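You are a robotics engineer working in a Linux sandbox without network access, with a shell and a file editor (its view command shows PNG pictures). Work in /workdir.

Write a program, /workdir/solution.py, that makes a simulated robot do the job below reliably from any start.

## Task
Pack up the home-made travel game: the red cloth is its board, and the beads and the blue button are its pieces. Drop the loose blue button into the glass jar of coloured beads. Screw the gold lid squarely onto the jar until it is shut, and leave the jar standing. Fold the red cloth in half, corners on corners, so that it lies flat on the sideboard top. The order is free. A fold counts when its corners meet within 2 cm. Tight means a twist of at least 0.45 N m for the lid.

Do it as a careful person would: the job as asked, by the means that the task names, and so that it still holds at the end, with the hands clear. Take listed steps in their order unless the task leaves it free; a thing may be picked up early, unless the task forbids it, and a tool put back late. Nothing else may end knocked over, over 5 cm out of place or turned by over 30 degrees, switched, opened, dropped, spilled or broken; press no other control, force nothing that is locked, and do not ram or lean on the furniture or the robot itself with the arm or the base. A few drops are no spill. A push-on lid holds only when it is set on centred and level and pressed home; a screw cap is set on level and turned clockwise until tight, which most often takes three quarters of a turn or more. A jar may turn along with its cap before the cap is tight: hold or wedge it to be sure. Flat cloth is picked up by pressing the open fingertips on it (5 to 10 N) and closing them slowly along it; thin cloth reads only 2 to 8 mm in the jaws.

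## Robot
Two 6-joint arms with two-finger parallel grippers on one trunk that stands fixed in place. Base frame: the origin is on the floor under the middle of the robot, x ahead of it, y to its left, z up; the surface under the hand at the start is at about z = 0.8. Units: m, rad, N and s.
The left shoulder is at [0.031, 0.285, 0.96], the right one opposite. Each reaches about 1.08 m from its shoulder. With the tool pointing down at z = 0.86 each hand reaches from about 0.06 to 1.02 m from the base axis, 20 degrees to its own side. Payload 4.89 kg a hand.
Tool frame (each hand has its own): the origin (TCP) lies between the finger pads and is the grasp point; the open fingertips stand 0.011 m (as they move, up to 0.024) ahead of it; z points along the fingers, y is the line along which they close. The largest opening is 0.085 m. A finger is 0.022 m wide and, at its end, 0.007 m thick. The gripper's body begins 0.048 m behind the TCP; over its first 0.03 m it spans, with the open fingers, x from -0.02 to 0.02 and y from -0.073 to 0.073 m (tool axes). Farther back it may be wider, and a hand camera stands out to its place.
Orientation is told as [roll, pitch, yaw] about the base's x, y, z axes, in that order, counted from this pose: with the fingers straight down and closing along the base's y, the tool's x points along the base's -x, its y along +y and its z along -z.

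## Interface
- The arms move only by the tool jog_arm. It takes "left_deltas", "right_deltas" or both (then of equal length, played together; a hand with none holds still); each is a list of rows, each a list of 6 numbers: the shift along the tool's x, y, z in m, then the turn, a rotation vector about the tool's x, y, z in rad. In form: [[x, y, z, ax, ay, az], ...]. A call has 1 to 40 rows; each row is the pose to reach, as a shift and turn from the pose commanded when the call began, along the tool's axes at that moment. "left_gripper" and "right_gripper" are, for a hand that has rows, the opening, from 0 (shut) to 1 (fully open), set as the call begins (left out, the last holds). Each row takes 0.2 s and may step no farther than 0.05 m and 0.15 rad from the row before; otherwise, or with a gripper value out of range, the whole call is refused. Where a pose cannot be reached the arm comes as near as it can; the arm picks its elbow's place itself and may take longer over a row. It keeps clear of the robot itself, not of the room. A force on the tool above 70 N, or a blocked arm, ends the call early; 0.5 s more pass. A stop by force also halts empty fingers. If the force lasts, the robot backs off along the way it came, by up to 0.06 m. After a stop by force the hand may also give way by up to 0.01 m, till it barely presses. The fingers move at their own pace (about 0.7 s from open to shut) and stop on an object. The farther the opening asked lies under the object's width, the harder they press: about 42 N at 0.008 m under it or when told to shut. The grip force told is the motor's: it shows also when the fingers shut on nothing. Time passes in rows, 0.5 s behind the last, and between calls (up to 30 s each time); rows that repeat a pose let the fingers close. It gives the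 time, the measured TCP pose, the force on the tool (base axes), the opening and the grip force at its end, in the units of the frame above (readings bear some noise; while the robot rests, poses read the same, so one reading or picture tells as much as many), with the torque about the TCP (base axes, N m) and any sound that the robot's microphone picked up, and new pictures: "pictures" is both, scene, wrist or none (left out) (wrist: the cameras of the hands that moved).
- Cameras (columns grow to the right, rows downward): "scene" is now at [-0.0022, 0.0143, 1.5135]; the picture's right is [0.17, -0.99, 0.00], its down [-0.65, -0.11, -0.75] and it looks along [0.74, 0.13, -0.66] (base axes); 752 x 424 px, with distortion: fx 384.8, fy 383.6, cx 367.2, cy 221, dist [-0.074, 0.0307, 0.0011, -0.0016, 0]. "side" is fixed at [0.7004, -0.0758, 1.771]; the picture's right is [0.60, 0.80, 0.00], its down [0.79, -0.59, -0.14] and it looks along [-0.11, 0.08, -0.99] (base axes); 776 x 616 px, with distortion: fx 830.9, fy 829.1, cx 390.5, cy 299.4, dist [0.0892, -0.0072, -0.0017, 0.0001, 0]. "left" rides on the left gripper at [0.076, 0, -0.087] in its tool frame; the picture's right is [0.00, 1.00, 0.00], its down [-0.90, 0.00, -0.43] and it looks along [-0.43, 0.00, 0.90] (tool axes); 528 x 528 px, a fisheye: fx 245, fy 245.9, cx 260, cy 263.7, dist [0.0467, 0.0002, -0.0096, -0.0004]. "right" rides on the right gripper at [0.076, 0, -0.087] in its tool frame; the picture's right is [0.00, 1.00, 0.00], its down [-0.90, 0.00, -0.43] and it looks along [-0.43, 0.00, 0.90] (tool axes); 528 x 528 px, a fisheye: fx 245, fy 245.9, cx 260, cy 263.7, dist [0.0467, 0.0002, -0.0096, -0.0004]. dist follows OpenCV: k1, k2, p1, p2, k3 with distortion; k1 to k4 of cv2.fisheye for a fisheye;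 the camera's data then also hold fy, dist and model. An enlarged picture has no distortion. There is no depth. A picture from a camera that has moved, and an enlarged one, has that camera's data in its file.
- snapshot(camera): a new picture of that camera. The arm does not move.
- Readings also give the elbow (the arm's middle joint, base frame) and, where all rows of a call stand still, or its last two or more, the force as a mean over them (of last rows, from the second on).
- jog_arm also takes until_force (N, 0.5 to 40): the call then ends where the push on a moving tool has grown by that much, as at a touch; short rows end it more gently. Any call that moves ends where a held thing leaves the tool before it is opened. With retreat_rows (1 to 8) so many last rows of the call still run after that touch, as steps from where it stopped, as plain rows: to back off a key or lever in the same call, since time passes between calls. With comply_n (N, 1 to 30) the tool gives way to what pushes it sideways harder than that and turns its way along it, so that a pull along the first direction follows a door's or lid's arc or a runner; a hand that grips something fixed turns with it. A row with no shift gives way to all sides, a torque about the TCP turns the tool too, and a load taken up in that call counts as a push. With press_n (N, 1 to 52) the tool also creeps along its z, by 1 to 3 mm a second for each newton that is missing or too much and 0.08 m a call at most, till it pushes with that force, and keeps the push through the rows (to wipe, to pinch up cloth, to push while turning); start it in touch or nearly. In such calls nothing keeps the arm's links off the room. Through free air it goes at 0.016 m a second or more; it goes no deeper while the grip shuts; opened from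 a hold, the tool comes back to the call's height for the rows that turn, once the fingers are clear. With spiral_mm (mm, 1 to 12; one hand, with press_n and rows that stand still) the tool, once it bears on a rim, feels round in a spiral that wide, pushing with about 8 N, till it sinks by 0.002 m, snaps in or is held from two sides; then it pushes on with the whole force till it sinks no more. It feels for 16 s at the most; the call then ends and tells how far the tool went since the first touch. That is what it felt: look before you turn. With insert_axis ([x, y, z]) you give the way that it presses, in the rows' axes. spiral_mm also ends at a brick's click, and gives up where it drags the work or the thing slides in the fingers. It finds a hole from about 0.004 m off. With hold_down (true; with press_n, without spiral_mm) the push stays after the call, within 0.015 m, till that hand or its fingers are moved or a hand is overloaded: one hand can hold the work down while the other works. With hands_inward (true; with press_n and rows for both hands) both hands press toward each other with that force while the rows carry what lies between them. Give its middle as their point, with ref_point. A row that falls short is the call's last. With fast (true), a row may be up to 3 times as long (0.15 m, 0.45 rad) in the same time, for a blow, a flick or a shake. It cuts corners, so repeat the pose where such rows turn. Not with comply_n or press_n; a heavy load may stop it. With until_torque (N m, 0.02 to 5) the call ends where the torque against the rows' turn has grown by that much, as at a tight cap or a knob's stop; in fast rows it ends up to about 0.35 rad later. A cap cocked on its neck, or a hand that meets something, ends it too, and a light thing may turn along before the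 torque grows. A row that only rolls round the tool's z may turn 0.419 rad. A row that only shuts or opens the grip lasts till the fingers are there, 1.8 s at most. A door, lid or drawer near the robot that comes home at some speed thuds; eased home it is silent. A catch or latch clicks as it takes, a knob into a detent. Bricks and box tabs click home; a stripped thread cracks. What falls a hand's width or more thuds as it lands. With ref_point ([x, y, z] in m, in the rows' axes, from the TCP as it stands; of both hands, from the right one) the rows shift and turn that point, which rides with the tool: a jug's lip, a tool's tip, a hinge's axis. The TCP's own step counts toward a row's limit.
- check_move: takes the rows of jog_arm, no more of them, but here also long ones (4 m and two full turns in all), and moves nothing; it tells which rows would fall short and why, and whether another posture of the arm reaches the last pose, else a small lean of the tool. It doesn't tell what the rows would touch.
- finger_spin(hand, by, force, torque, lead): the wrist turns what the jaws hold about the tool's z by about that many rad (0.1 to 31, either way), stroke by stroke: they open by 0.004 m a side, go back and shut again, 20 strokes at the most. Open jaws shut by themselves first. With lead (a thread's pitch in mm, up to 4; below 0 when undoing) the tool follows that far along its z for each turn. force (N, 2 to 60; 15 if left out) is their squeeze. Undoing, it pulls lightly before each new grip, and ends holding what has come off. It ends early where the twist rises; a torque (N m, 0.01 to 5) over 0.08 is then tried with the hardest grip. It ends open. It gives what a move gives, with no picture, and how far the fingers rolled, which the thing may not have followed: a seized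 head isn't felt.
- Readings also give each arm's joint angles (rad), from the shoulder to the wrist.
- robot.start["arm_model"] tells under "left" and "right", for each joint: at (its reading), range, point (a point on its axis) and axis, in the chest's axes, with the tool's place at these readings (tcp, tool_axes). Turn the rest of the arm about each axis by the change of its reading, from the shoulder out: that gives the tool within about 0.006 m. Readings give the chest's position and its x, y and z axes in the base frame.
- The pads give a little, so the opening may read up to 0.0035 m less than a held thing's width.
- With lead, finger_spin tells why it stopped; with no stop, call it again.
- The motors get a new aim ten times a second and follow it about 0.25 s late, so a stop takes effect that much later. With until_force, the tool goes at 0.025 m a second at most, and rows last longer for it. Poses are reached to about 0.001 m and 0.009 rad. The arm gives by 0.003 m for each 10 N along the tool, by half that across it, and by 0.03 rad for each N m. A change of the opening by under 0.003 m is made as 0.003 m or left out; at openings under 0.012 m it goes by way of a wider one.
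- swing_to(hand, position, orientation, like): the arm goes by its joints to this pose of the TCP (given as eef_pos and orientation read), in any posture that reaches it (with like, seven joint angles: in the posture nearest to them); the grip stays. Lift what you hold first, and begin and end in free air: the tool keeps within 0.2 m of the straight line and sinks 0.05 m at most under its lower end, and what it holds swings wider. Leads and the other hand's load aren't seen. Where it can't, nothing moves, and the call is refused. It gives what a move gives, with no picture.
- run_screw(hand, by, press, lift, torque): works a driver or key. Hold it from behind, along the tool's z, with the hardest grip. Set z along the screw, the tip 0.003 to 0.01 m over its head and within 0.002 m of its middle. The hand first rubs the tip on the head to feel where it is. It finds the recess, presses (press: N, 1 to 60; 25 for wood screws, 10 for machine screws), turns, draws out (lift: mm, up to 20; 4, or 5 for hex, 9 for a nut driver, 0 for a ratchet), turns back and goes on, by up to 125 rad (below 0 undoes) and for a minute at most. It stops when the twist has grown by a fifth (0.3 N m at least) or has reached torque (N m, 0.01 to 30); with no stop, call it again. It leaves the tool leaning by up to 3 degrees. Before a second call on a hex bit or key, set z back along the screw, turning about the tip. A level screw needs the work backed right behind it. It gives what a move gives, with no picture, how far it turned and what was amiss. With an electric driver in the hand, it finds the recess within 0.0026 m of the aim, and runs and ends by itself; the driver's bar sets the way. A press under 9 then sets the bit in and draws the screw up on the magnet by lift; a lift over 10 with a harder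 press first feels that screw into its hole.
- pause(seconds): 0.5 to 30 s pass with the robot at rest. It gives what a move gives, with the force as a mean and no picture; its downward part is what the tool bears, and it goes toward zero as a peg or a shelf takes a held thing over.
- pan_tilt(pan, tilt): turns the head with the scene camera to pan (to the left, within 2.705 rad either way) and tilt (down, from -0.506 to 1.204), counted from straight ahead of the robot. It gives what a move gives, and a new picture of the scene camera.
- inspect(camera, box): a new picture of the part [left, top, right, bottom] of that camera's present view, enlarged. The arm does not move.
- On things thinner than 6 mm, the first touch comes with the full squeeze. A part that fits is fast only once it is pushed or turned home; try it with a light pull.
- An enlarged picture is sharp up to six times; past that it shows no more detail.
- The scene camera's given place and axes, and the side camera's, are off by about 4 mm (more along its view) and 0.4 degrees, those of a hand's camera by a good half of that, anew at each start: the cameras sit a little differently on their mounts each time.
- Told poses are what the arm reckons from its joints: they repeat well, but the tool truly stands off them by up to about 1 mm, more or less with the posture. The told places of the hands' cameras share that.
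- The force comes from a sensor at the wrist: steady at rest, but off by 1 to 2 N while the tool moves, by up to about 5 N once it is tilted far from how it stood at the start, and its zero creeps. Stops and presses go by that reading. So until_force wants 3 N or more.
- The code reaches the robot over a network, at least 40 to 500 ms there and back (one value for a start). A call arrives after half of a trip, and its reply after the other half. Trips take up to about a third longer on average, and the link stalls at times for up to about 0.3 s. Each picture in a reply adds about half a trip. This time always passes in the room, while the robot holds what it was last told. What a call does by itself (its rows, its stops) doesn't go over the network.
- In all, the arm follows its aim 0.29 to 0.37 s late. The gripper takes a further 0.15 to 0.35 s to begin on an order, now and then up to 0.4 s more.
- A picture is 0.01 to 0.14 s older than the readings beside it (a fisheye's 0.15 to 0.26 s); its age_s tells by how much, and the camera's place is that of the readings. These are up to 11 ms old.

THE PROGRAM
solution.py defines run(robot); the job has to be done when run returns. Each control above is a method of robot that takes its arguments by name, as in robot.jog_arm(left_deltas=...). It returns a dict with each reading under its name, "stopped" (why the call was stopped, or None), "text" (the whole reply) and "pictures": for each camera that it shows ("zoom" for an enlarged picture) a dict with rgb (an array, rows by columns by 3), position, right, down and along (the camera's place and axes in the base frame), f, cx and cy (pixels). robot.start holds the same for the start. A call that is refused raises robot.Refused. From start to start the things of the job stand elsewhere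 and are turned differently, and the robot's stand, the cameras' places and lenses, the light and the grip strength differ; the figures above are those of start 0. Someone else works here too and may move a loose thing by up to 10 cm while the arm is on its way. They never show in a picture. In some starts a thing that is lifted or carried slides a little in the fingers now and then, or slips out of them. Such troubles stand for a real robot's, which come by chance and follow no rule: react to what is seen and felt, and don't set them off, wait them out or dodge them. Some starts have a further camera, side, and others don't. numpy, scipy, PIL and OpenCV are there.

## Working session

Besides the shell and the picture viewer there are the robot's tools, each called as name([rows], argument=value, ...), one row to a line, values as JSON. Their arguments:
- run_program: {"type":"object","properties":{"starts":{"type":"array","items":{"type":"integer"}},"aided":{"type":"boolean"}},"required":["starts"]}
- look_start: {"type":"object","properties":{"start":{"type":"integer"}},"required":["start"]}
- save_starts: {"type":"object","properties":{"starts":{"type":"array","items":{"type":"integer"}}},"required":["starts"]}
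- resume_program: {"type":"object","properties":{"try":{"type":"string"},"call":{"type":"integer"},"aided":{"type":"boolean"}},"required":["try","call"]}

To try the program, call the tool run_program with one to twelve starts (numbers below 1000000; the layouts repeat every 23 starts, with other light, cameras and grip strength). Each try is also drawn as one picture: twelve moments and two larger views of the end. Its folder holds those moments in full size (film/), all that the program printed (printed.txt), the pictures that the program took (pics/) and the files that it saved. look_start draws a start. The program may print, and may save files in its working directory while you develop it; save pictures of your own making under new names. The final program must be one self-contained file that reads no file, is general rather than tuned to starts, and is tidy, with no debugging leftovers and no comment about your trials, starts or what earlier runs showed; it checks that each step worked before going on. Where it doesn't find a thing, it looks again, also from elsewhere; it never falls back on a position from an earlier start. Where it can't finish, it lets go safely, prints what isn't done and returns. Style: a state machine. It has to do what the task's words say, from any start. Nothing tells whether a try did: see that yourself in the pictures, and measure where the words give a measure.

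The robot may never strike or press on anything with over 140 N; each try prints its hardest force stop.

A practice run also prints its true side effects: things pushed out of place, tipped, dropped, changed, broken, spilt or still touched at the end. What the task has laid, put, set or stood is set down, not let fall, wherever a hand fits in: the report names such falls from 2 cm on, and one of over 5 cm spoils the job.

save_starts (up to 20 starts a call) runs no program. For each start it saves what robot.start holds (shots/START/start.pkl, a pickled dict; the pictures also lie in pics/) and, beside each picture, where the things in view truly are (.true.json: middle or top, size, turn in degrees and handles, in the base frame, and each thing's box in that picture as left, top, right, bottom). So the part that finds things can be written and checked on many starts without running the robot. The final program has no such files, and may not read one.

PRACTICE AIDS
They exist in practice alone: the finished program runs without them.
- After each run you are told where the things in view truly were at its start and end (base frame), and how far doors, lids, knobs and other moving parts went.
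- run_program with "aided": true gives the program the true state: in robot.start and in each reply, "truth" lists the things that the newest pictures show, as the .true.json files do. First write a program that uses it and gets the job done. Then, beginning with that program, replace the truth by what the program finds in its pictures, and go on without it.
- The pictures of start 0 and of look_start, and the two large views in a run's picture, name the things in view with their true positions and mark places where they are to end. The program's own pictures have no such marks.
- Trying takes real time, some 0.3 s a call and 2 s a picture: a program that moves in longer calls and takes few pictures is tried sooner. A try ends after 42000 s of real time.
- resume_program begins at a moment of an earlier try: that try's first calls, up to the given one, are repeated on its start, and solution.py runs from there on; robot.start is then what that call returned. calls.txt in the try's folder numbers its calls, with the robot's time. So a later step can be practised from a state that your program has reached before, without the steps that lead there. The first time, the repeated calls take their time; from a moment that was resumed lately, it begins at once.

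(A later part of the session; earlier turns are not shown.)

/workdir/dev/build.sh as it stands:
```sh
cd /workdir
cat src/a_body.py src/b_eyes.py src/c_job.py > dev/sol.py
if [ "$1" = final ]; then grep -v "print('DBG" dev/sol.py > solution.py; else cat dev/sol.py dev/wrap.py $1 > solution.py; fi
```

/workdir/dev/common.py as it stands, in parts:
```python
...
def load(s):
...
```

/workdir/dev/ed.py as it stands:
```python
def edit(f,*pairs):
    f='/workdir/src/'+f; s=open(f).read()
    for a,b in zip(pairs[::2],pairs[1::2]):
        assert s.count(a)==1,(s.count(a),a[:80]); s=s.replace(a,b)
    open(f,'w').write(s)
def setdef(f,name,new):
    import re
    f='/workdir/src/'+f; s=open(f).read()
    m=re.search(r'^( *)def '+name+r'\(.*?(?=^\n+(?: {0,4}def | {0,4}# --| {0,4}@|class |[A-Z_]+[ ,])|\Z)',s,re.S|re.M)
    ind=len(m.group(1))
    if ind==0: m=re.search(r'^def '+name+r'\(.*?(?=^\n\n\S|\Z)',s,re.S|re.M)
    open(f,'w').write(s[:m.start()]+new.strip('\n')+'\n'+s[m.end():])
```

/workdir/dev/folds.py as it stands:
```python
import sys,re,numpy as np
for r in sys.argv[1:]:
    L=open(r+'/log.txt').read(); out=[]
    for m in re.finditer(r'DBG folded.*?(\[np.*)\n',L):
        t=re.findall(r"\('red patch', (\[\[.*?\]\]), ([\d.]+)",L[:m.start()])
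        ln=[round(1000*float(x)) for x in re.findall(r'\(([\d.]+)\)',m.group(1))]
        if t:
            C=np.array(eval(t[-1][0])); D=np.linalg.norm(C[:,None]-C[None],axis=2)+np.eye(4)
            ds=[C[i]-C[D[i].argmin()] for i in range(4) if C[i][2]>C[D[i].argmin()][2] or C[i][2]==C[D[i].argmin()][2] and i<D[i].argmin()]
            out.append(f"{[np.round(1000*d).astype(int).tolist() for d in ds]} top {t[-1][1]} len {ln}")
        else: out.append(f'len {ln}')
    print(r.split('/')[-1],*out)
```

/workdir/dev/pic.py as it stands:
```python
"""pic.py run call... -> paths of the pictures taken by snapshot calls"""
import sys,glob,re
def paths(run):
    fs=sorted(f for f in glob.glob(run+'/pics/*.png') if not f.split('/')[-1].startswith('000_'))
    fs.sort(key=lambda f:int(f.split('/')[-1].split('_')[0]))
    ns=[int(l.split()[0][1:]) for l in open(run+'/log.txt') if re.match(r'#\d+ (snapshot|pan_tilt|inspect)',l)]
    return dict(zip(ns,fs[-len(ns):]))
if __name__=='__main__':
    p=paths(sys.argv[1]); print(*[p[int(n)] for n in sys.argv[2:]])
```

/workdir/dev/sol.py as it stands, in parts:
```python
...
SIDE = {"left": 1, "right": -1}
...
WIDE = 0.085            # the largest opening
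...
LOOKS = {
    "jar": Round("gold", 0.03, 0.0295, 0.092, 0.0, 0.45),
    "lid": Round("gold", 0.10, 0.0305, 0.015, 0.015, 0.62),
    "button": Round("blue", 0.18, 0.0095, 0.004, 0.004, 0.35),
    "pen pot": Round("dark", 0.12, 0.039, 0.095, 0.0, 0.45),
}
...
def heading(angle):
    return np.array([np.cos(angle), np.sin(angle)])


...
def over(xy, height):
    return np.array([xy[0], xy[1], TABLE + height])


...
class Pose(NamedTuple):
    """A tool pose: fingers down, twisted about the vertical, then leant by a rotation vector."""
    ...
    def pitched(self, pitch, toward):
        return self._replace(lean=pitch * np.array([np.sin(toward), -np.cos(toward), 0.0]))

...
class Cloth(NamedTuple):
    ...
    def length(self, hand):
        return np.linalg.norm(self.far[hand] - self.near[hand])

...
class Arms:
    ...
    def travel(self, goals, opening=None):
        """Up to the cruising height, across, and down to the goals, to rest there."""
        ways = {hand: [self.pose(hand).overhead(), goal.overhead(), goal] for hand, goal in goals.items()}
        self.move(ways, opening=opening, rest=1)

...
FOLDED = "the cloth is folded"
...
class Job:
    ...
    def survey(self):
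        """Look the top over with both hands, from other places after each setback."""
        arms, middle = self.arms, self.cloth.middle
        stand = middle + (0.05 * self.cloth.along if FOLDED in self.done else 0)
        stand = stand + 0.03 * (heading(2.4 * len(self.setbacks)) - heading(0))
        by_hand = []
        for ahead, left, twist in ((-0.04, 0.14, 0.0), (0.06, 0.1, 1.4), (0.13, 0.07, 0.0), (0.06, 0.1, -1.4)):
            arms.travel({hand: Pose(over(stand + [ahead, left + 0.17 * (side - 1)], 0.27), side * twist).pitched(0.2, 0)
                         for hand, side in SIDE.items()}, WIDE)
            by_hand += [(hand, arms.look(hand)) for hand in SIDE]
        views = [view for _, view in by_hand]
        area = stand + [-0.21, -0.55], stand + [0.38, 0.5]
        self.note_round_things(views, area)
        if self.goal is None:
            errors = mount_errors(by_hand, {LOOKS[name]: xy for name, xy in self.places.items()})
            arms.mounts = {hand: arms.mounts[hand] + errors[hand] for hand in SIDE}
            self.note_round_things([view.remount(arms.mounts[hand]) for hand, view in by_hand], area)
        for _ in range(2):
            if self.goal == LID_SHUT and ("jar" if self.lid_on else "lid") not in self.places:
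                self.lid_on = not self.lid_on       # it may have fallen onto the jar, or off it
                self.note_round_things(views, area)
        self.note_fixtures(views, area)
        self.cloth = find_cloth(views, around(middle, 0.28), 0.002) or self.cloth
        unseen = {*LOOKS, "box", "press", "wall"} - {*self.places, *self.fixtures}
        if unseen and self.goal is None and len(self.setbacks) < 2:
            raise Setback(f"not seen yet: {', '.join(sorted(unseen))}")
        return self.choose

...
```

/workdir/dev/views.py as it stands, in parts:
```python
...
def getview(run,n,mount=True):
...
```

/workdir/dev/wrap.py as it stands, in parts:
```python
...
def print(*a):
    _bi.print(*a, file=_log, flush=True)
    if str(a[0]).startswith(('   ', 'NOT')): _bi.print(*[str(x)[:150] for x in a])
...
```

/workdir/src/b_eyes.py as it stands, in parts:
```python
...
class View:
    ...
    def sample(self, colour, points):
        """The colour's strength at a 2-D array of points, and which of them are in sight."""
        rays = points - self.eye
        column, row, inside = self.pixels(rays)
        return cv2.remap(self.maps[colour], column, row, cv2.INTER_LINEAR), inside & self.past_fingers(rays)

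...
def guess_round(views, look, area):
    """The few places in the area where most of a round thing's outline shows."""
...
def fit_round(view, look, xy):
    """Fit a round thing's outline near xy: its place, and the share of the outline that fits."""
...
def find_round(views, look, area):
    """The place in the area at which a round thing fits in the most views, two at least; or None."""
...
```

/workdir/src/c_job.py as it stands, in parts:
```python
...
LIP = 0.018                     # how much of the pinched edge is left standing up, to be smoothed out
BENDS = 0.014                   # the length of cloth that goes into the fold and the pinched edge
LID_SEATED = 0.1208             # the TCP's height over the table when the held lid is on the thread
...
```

```bash
cd /workdir/dev; python3 - <<'E'
from ed import *
setdef('b_eyes.py','find_round','''def find_round(views, look, area):
    """The place in the area where a round thing fits best: well in one view or fairly in more. Else None."""
    best, most = None, 0.85
    for guess in guess_round(views, look, area):
        sightings = [(xy, fit) for xy, fit in (fit_round(view, look, guess) for view in views)
                     if fit > 0.6 and np.linalg.norm(xy - guess) < 0.01]
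        support = sum(fit for _, fit in sightings)
        if support > most:
            best, most = np.median([xy for xy, _ in sightings], 0), support
    return best
''')
E
sh build.sh; python3 - <<'E'
from views import *
run='034_start120'
V=[getview(run,n) for n in [2,3,5,6,8,9,11,12]]
c=np.array([0.72,-0.02])
for name,dmax in (('jar',0.42),('button',0.5)):
    look=LOOKS[name]; print(name)
    for x in np.arange(0.30,-0.2,-0.025):
        s=''
        for y in np.arange(0.4,-0.5,-0.02):
            pts=np.array([[over(c+[x,y]+(look.radius+d)*heading(a),look.top) for d in (-0.005,0.005)] for a in np.arange(24)*np.pi/12])
            n=sum(v.sample('gold',pts)[1].all(1).mean()>0.85 and np.linalg.norm(pts.mean((0,1))-v.eye)<dmax for v in V)
            s+=str(n) if n else '.'
        print(f'{x:6.3f}',s)
import glob,json
for s in range(23):
    f=glob.glob(f'../shots/{s}/**/*scene*.true.json',recursive=True)
    T=json.load(open(f[0])); 
    if s==0: print(T if len(str(T))<1500 else str(T)[:1500])
    break
E
```

```text
jar
 0.300 ...111111111123333212222222211233332111111111
 0.275 ...111111111123333222332222221233332111111111
 0.250 ...222211111133333223333223322333332211111112
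 0.225 ...222222222233333234444444433433332222222222
 0.200 ..1223322333444443234456555545554432222233322
 0.175 .11233333244444443445666664655554433333333322
 0.150 .11233333344444433445666665555555333333333321
 0.125 111233333334444434445666665455555333333333321
 0.100 121133333344444434544666775555555333333334421
 0.075 122233333244444444554677776555555433333444421
 0.050 111223333334444455545566665545544444333333322
 0.025 111113333333444555444466655534444443333333222
-0.000 111112223333444555444455544444444443333333211
-0.025 111111222222445555444434433334444443333222111
-0.050 111111122223334444433333333344333333222221111
-0.075 111111122233344444443332233344333333322211111
-0.100 111111112333333444444322224443333333333111111
-0.125 11111111223333333444432222333333333333211111.
-0.150 ..111111222333333333332211223333333322211....
-0.175 .....1112222233333222111112222333332221......
button
 0.300 111122222333333344445444445555433333332222222
 0.275 112222222333333444455444445555543333332222222
 0.250 112223322333333444555455555555553333332223322
 0.225 122233334444444555555666677666665443333333332
 0.200 222333333444444456556666667666665443333333332
 0.175 222333334444444466556666677766665543333333333
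 0.150 234444444444444466788888877766655544444444333
 0.125 334444444444444457788888888776655554444444443
 0.100 344444444444444567888888888876555554444444444
 0.075 244444444444444666888888888886555554444444444
 0.050 244433334444445666888766678885555554444333344
 0.025 233333334444455666777766667776555554444333333
-0.000 233333334444455556677766677776655544444333333
-0.025 113333334444555555567766677776644444444333333
-0.050 112223334444555555566656677755544444444333333
-0.075 111222223444555555556665456555554444444433221
-0.100 111122333333444444444556554444443333333332211
-0.125 111123333333444444444566664444443333333333311
-0.150 111122333333444444444556655444443333333333221
-0.175 111122233333334444444554554444333333333322211
{'time_s': 0.0, 'things': [{'name': 'button', 'centre': [0.713, -0.184, 0.802], 'size': [0.022, 0.021, 0.004], 'yaw': -161.0, 'tilt': 0, 'foot_top_z': [0.8, 0.804], 'box': [490, 254, 498, 261]}, {'name': 'bead jar', 'centre': [0.814, 0.03, 0.854], 'size': [0.072, 0.072, 0.108], 'yaw': -67.0, 'tilt': 0, 'foot_top_z': [0.8, 0.908], 'box': [401, 186, 429, 231]}, {'name': 'red patch', 'centre': [0.62, -0.02, 0.8], 'corners': [[0.751, 0.056, 0.8], [0.501, 0.073, 0.8], [0.489, -0.096, 0.8], [0.739, -0.114, 0.8]], 'top_z': 0.801, 'own_corners': [[0.489, -0.096, 0.8], [0.739, -0.114, 0.8], [0.751, 0.056, 0.8], [0.501, 0.073, 0.8]], 'lies_open': 1.0, 'box': [383, 238, 466, 329]}, {'name': 'sideboard top', 'top': [0.67, 0.15, 0.8], 'size': [1.38, 0.508], 'yaw': -90.0}, {'name': 'press dial', 'centre': [0.461, 0.29, 0.85], 'handles': [[0.459, 0.29, 0.85]], 'moves': 'turns', 'axis': [1.0, 0.0, 0.0], 'pivot': [0.469, 0.29, 0.85], 'now': 0.0, 'shut_open': [0.0, 270.0], 'box': [273, 296, 286, 306]}, {'name': 'press power key', 'centre': [0.468, 0.355, 0.832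], 'handles': [[0.465, 0.355, 0.832]], 'moves': 'slides', 'axis': [1.0, 0.0, 0.0], 'now': -0.0, 'shut_open': [0.0, 0.002], 'box': [249, 296, 259, 303]}, {'name': 'press platen', 'centre': [0.637, 0.57, 1.048], 'handles': [[0.623, 0.57, 1.205]], 'moves': 'turns', 'axis': [0.0, 1.0, 0.0], 'pivot': [0.735, 0.57, 0.91], 'now': 55.0, 'shut_open': [0.0, 55.0], 'box': [75, 96, 256, 200]}, {'name': 'heat press', 'centre': [0.623, 0.485, 0.867], '
```

```bash
cd /workdir/dev; python3 - <<'E'
from ed import *
edit('c_job.py','''        stand = middle + (0.05 * self.cloth.along if FOLDED in self.done else 0)
        stand = stand + 0.03 * (heading(2.4 * len(self.setbacks)) - heading(0))
        by_hand = []
        for ahead, left, twist in ((-0.04, 0.14, 0.0), (0.06, 0.1, 1.4), (0.13, 0.07, 0.0), (0.06, 0.1, -1.4)):
            arms.travel({hand: Pose(over(stand + [ahead, left + 0.17 * (side - 1)], 0.27), side * twist).pitched(0.2, 0)
                         for hand, side in SIDE.items()}, WIDE)
''','''        elsewhere = heading(2.4 * len(self.setbacks)) - heading(0)
        stand = middle + 0.05 * self.cloth.along * (FOLDED in self.done) + 0.03 * elsewhere
        by_hand = []
        for ahead, left, twist in ((-0.04, 0.14, 0.0), (0.06, 0.1, 1.4), (0.13, 0.07, 0.0), (0.06, 0.1, -1.4)):
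            arms.travel({hand: Pose(over(stand + [ahead, left + 0.17 * (side - 1)], 0.27),
                                    side * twist + 0.3 * elsewhere[1]).pitched(0.2, 0)
                         for hand, side in SIDE.items()}, WIDE)
''')
E
python3 - <<'E'
import re,glob,numpy as np
from numpy import array
from sol import Cloth,SIDE
out=[]
for f in sorted(glob.glob('/workdir/runs/027_*/log.txt')+glob.glob('/workdir/runs/034_*/log.txt')):
    t=open(f).read()
    a=re.findall(r'DBG cloth (Cloth\(.*?\}\))',t); b=re.findall(r'DBG folded (Cloth\(.*?\}\))',t); n=re.findall(r'DBG near (\{.*?\})',t)
    if not b: continue
    a,b,n=eval(a[-1]),eval(b[-1]),eval(n[-1]); w=np.linalg.norm(n['left']-n['right'])
    r=[a.length(h)-2*b.length(h) for h in SIDE]+[b.width-w]; out.append(r); print(f.split('/')[-2],np.round(np.array(r)*1000,1))
print(np.mean(out,0),np.std(out,0))
E
cd ..; python3 dev/folds.py runs/027_* runs/034_*
```

```text
027_start100 [23.6  5.7 -4.9]
027_start101 [ 24.2  12.5 -10.4]
027_start102 [18.6  5.1 -5.1]
027_start103 [13.3  9.8 -6. ]
027_start104 [ 13.   16.3 -11.4]
027_start105 [  5.5  11.1 -10.1]
027_start106 [15.4 13.5 -6.9]
027_start107 [16.1 10.7 -7.7]
027_start108 [ 7.2  4.8 -7. ]
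027_start109 [22.6 33.5 -1.4]
027_start110 [23.2  8.5 -8.4]
027_start111 [13.4 11.4 -9. ]
034_start107 [17.9  2.1 -5.2]
034_start112 [15.   0.1 -4.4]
034_start113 [15.9 18.   0.1]
034_start114 [15.9 17.9 -0. ]
034_start115 [16.1 19.1 -0.2]
034_start116 [17.1 18.2  0. ]
034_start117 [15.8  5.  -4.3]
034_start118 [16.7  2.2 -6.3]
034_start119 [18.5 17.7  0. ]
034_start120 [ 8.4 -1.5 -5.6]
034_start121 [15.7 17.9 -0.1]
034_start122 [19.3 17.3  0. ]
[ 0.01617413  0.01155115 -0.00476098] [0.00466126 0.00780211 0.00368716]
027_start100 [[-7, 4, 11], [2, -1, 2]] top 0.815 len [113, 119]
027_start101 [[-6, 4, 12], [-2, 0, 5]] top 0.815 len [112, 118]
027_start102 [[-7, 3, 8], [2, 0, 8]] top 0.814 len [114, 121]
027_start103 [[-8, 3, 3], [-3, -1, 7]] top 0.814 len [118, 119]
027_start104 [[-5, 4, 9], [-9, -5, 6]] top 0.813 len [117, 115]
027_start105 [[-2, 2, 9], [-3, -1, 10]] top 0.816 len [120, 118]
027_start106 [[-7, 3, 7], [-4, -1, 8]] top 0.815 len [116, 117]
027_start107 [[-6, 4, 13], [-3, 0, 7]] top 0.816 len [115, 118]
027_start108 [[-8, 3, 3], [-5, -1, 7]] top 0.814 len [120, 122]
027_start109 [[1, 4, 16], [3, -1, 13]] top 0.817 len [112, 107]
027_start110 [[-7, 4, 14], [-1, -1, 7]] top 0.815 len [112, 119]
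027_start111 [[-5, 2, 9], [-3, -2, 9]] top 0.815 len [117, 118]
034_start107 [[-4, 3, 8], [0, -2, 7]] top 0.815 len [114, 123]
034_start112 [[-7, 5, 5], [9, -2, 10]] top 0.815 len [116, 123]
034_start113 [[4, 3, 6], [5, -1, 10]] top 0.814 len [116, 115]
034_start114 [[-3, 5, 3], [0, 0, 9]] top 0.815 len [116, 115]
034_start115 [[2, 2, 6], [10, -3, 9]] top 0.815 len [115, 114]
034_start116 [[0, 2, 7], [3, -2, 7]] top 0.814 len [115, 115]
034_start117 [[-4, 3, 6], [0, -1, 7]] top 0.816 len [115, 121]
034_start118 [[-5, 5, 6], [2, -1, 8]] top 0.815 len [115, 122]
034_start119 [[1, 5, 5], [9, -5, 6]] top 0.813 len [115, 114]
034_start120 [[-6, 2, 7], [-2, 0, 5]] top 0.813 len [119, 124]
034_start121 [[-4, 4, 2], [1, -2, 4]] top 0.814 len [115, 114]
034_start122 [[0, 2, 5], [3, -3, 7]] top 0.815 len [114, 115]
```

```bash
cd /workdir/dev; python3 - <<'E'
from ed import *
edit('c_job.py','BENDS = 0.014 ','BENDS = 0.01  ')
E
sh build.sh; OMP_NUM_THREADS=1 python3 t5.py "034"
```

```text
27 surveys
034_start107 #71 button 0.004 there=False [-0.009  0.183] 0.003
034_start113 #88 button 0.004 there=False [-0.033  0.169] 0.0036
034_start120 #2 jar 0.092 there=True [0.284 0.203] 0.002
034_start120 #26 pen pot 0.095 there=True [ 0.238 -0.158] 0.0035
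034_start120 #38 jar 0.092 there=True [0.284 0.203] 0.0024
034_start120 #50 jar 0.092 there=True [0.285 0.203] 0.0028
034_start120 #62 jar 0.092 there=True [0.284 0.203] 0.0024
034_start120 #74 jar 0.092 there=True [0.284 0.203] 0.0024
034_start120 #86 jar 0.092 there=True [0.285 0.203] 0.0025
034_start120 #98 jar 0.092 there=True [0.284 0.203] 0.0021
```

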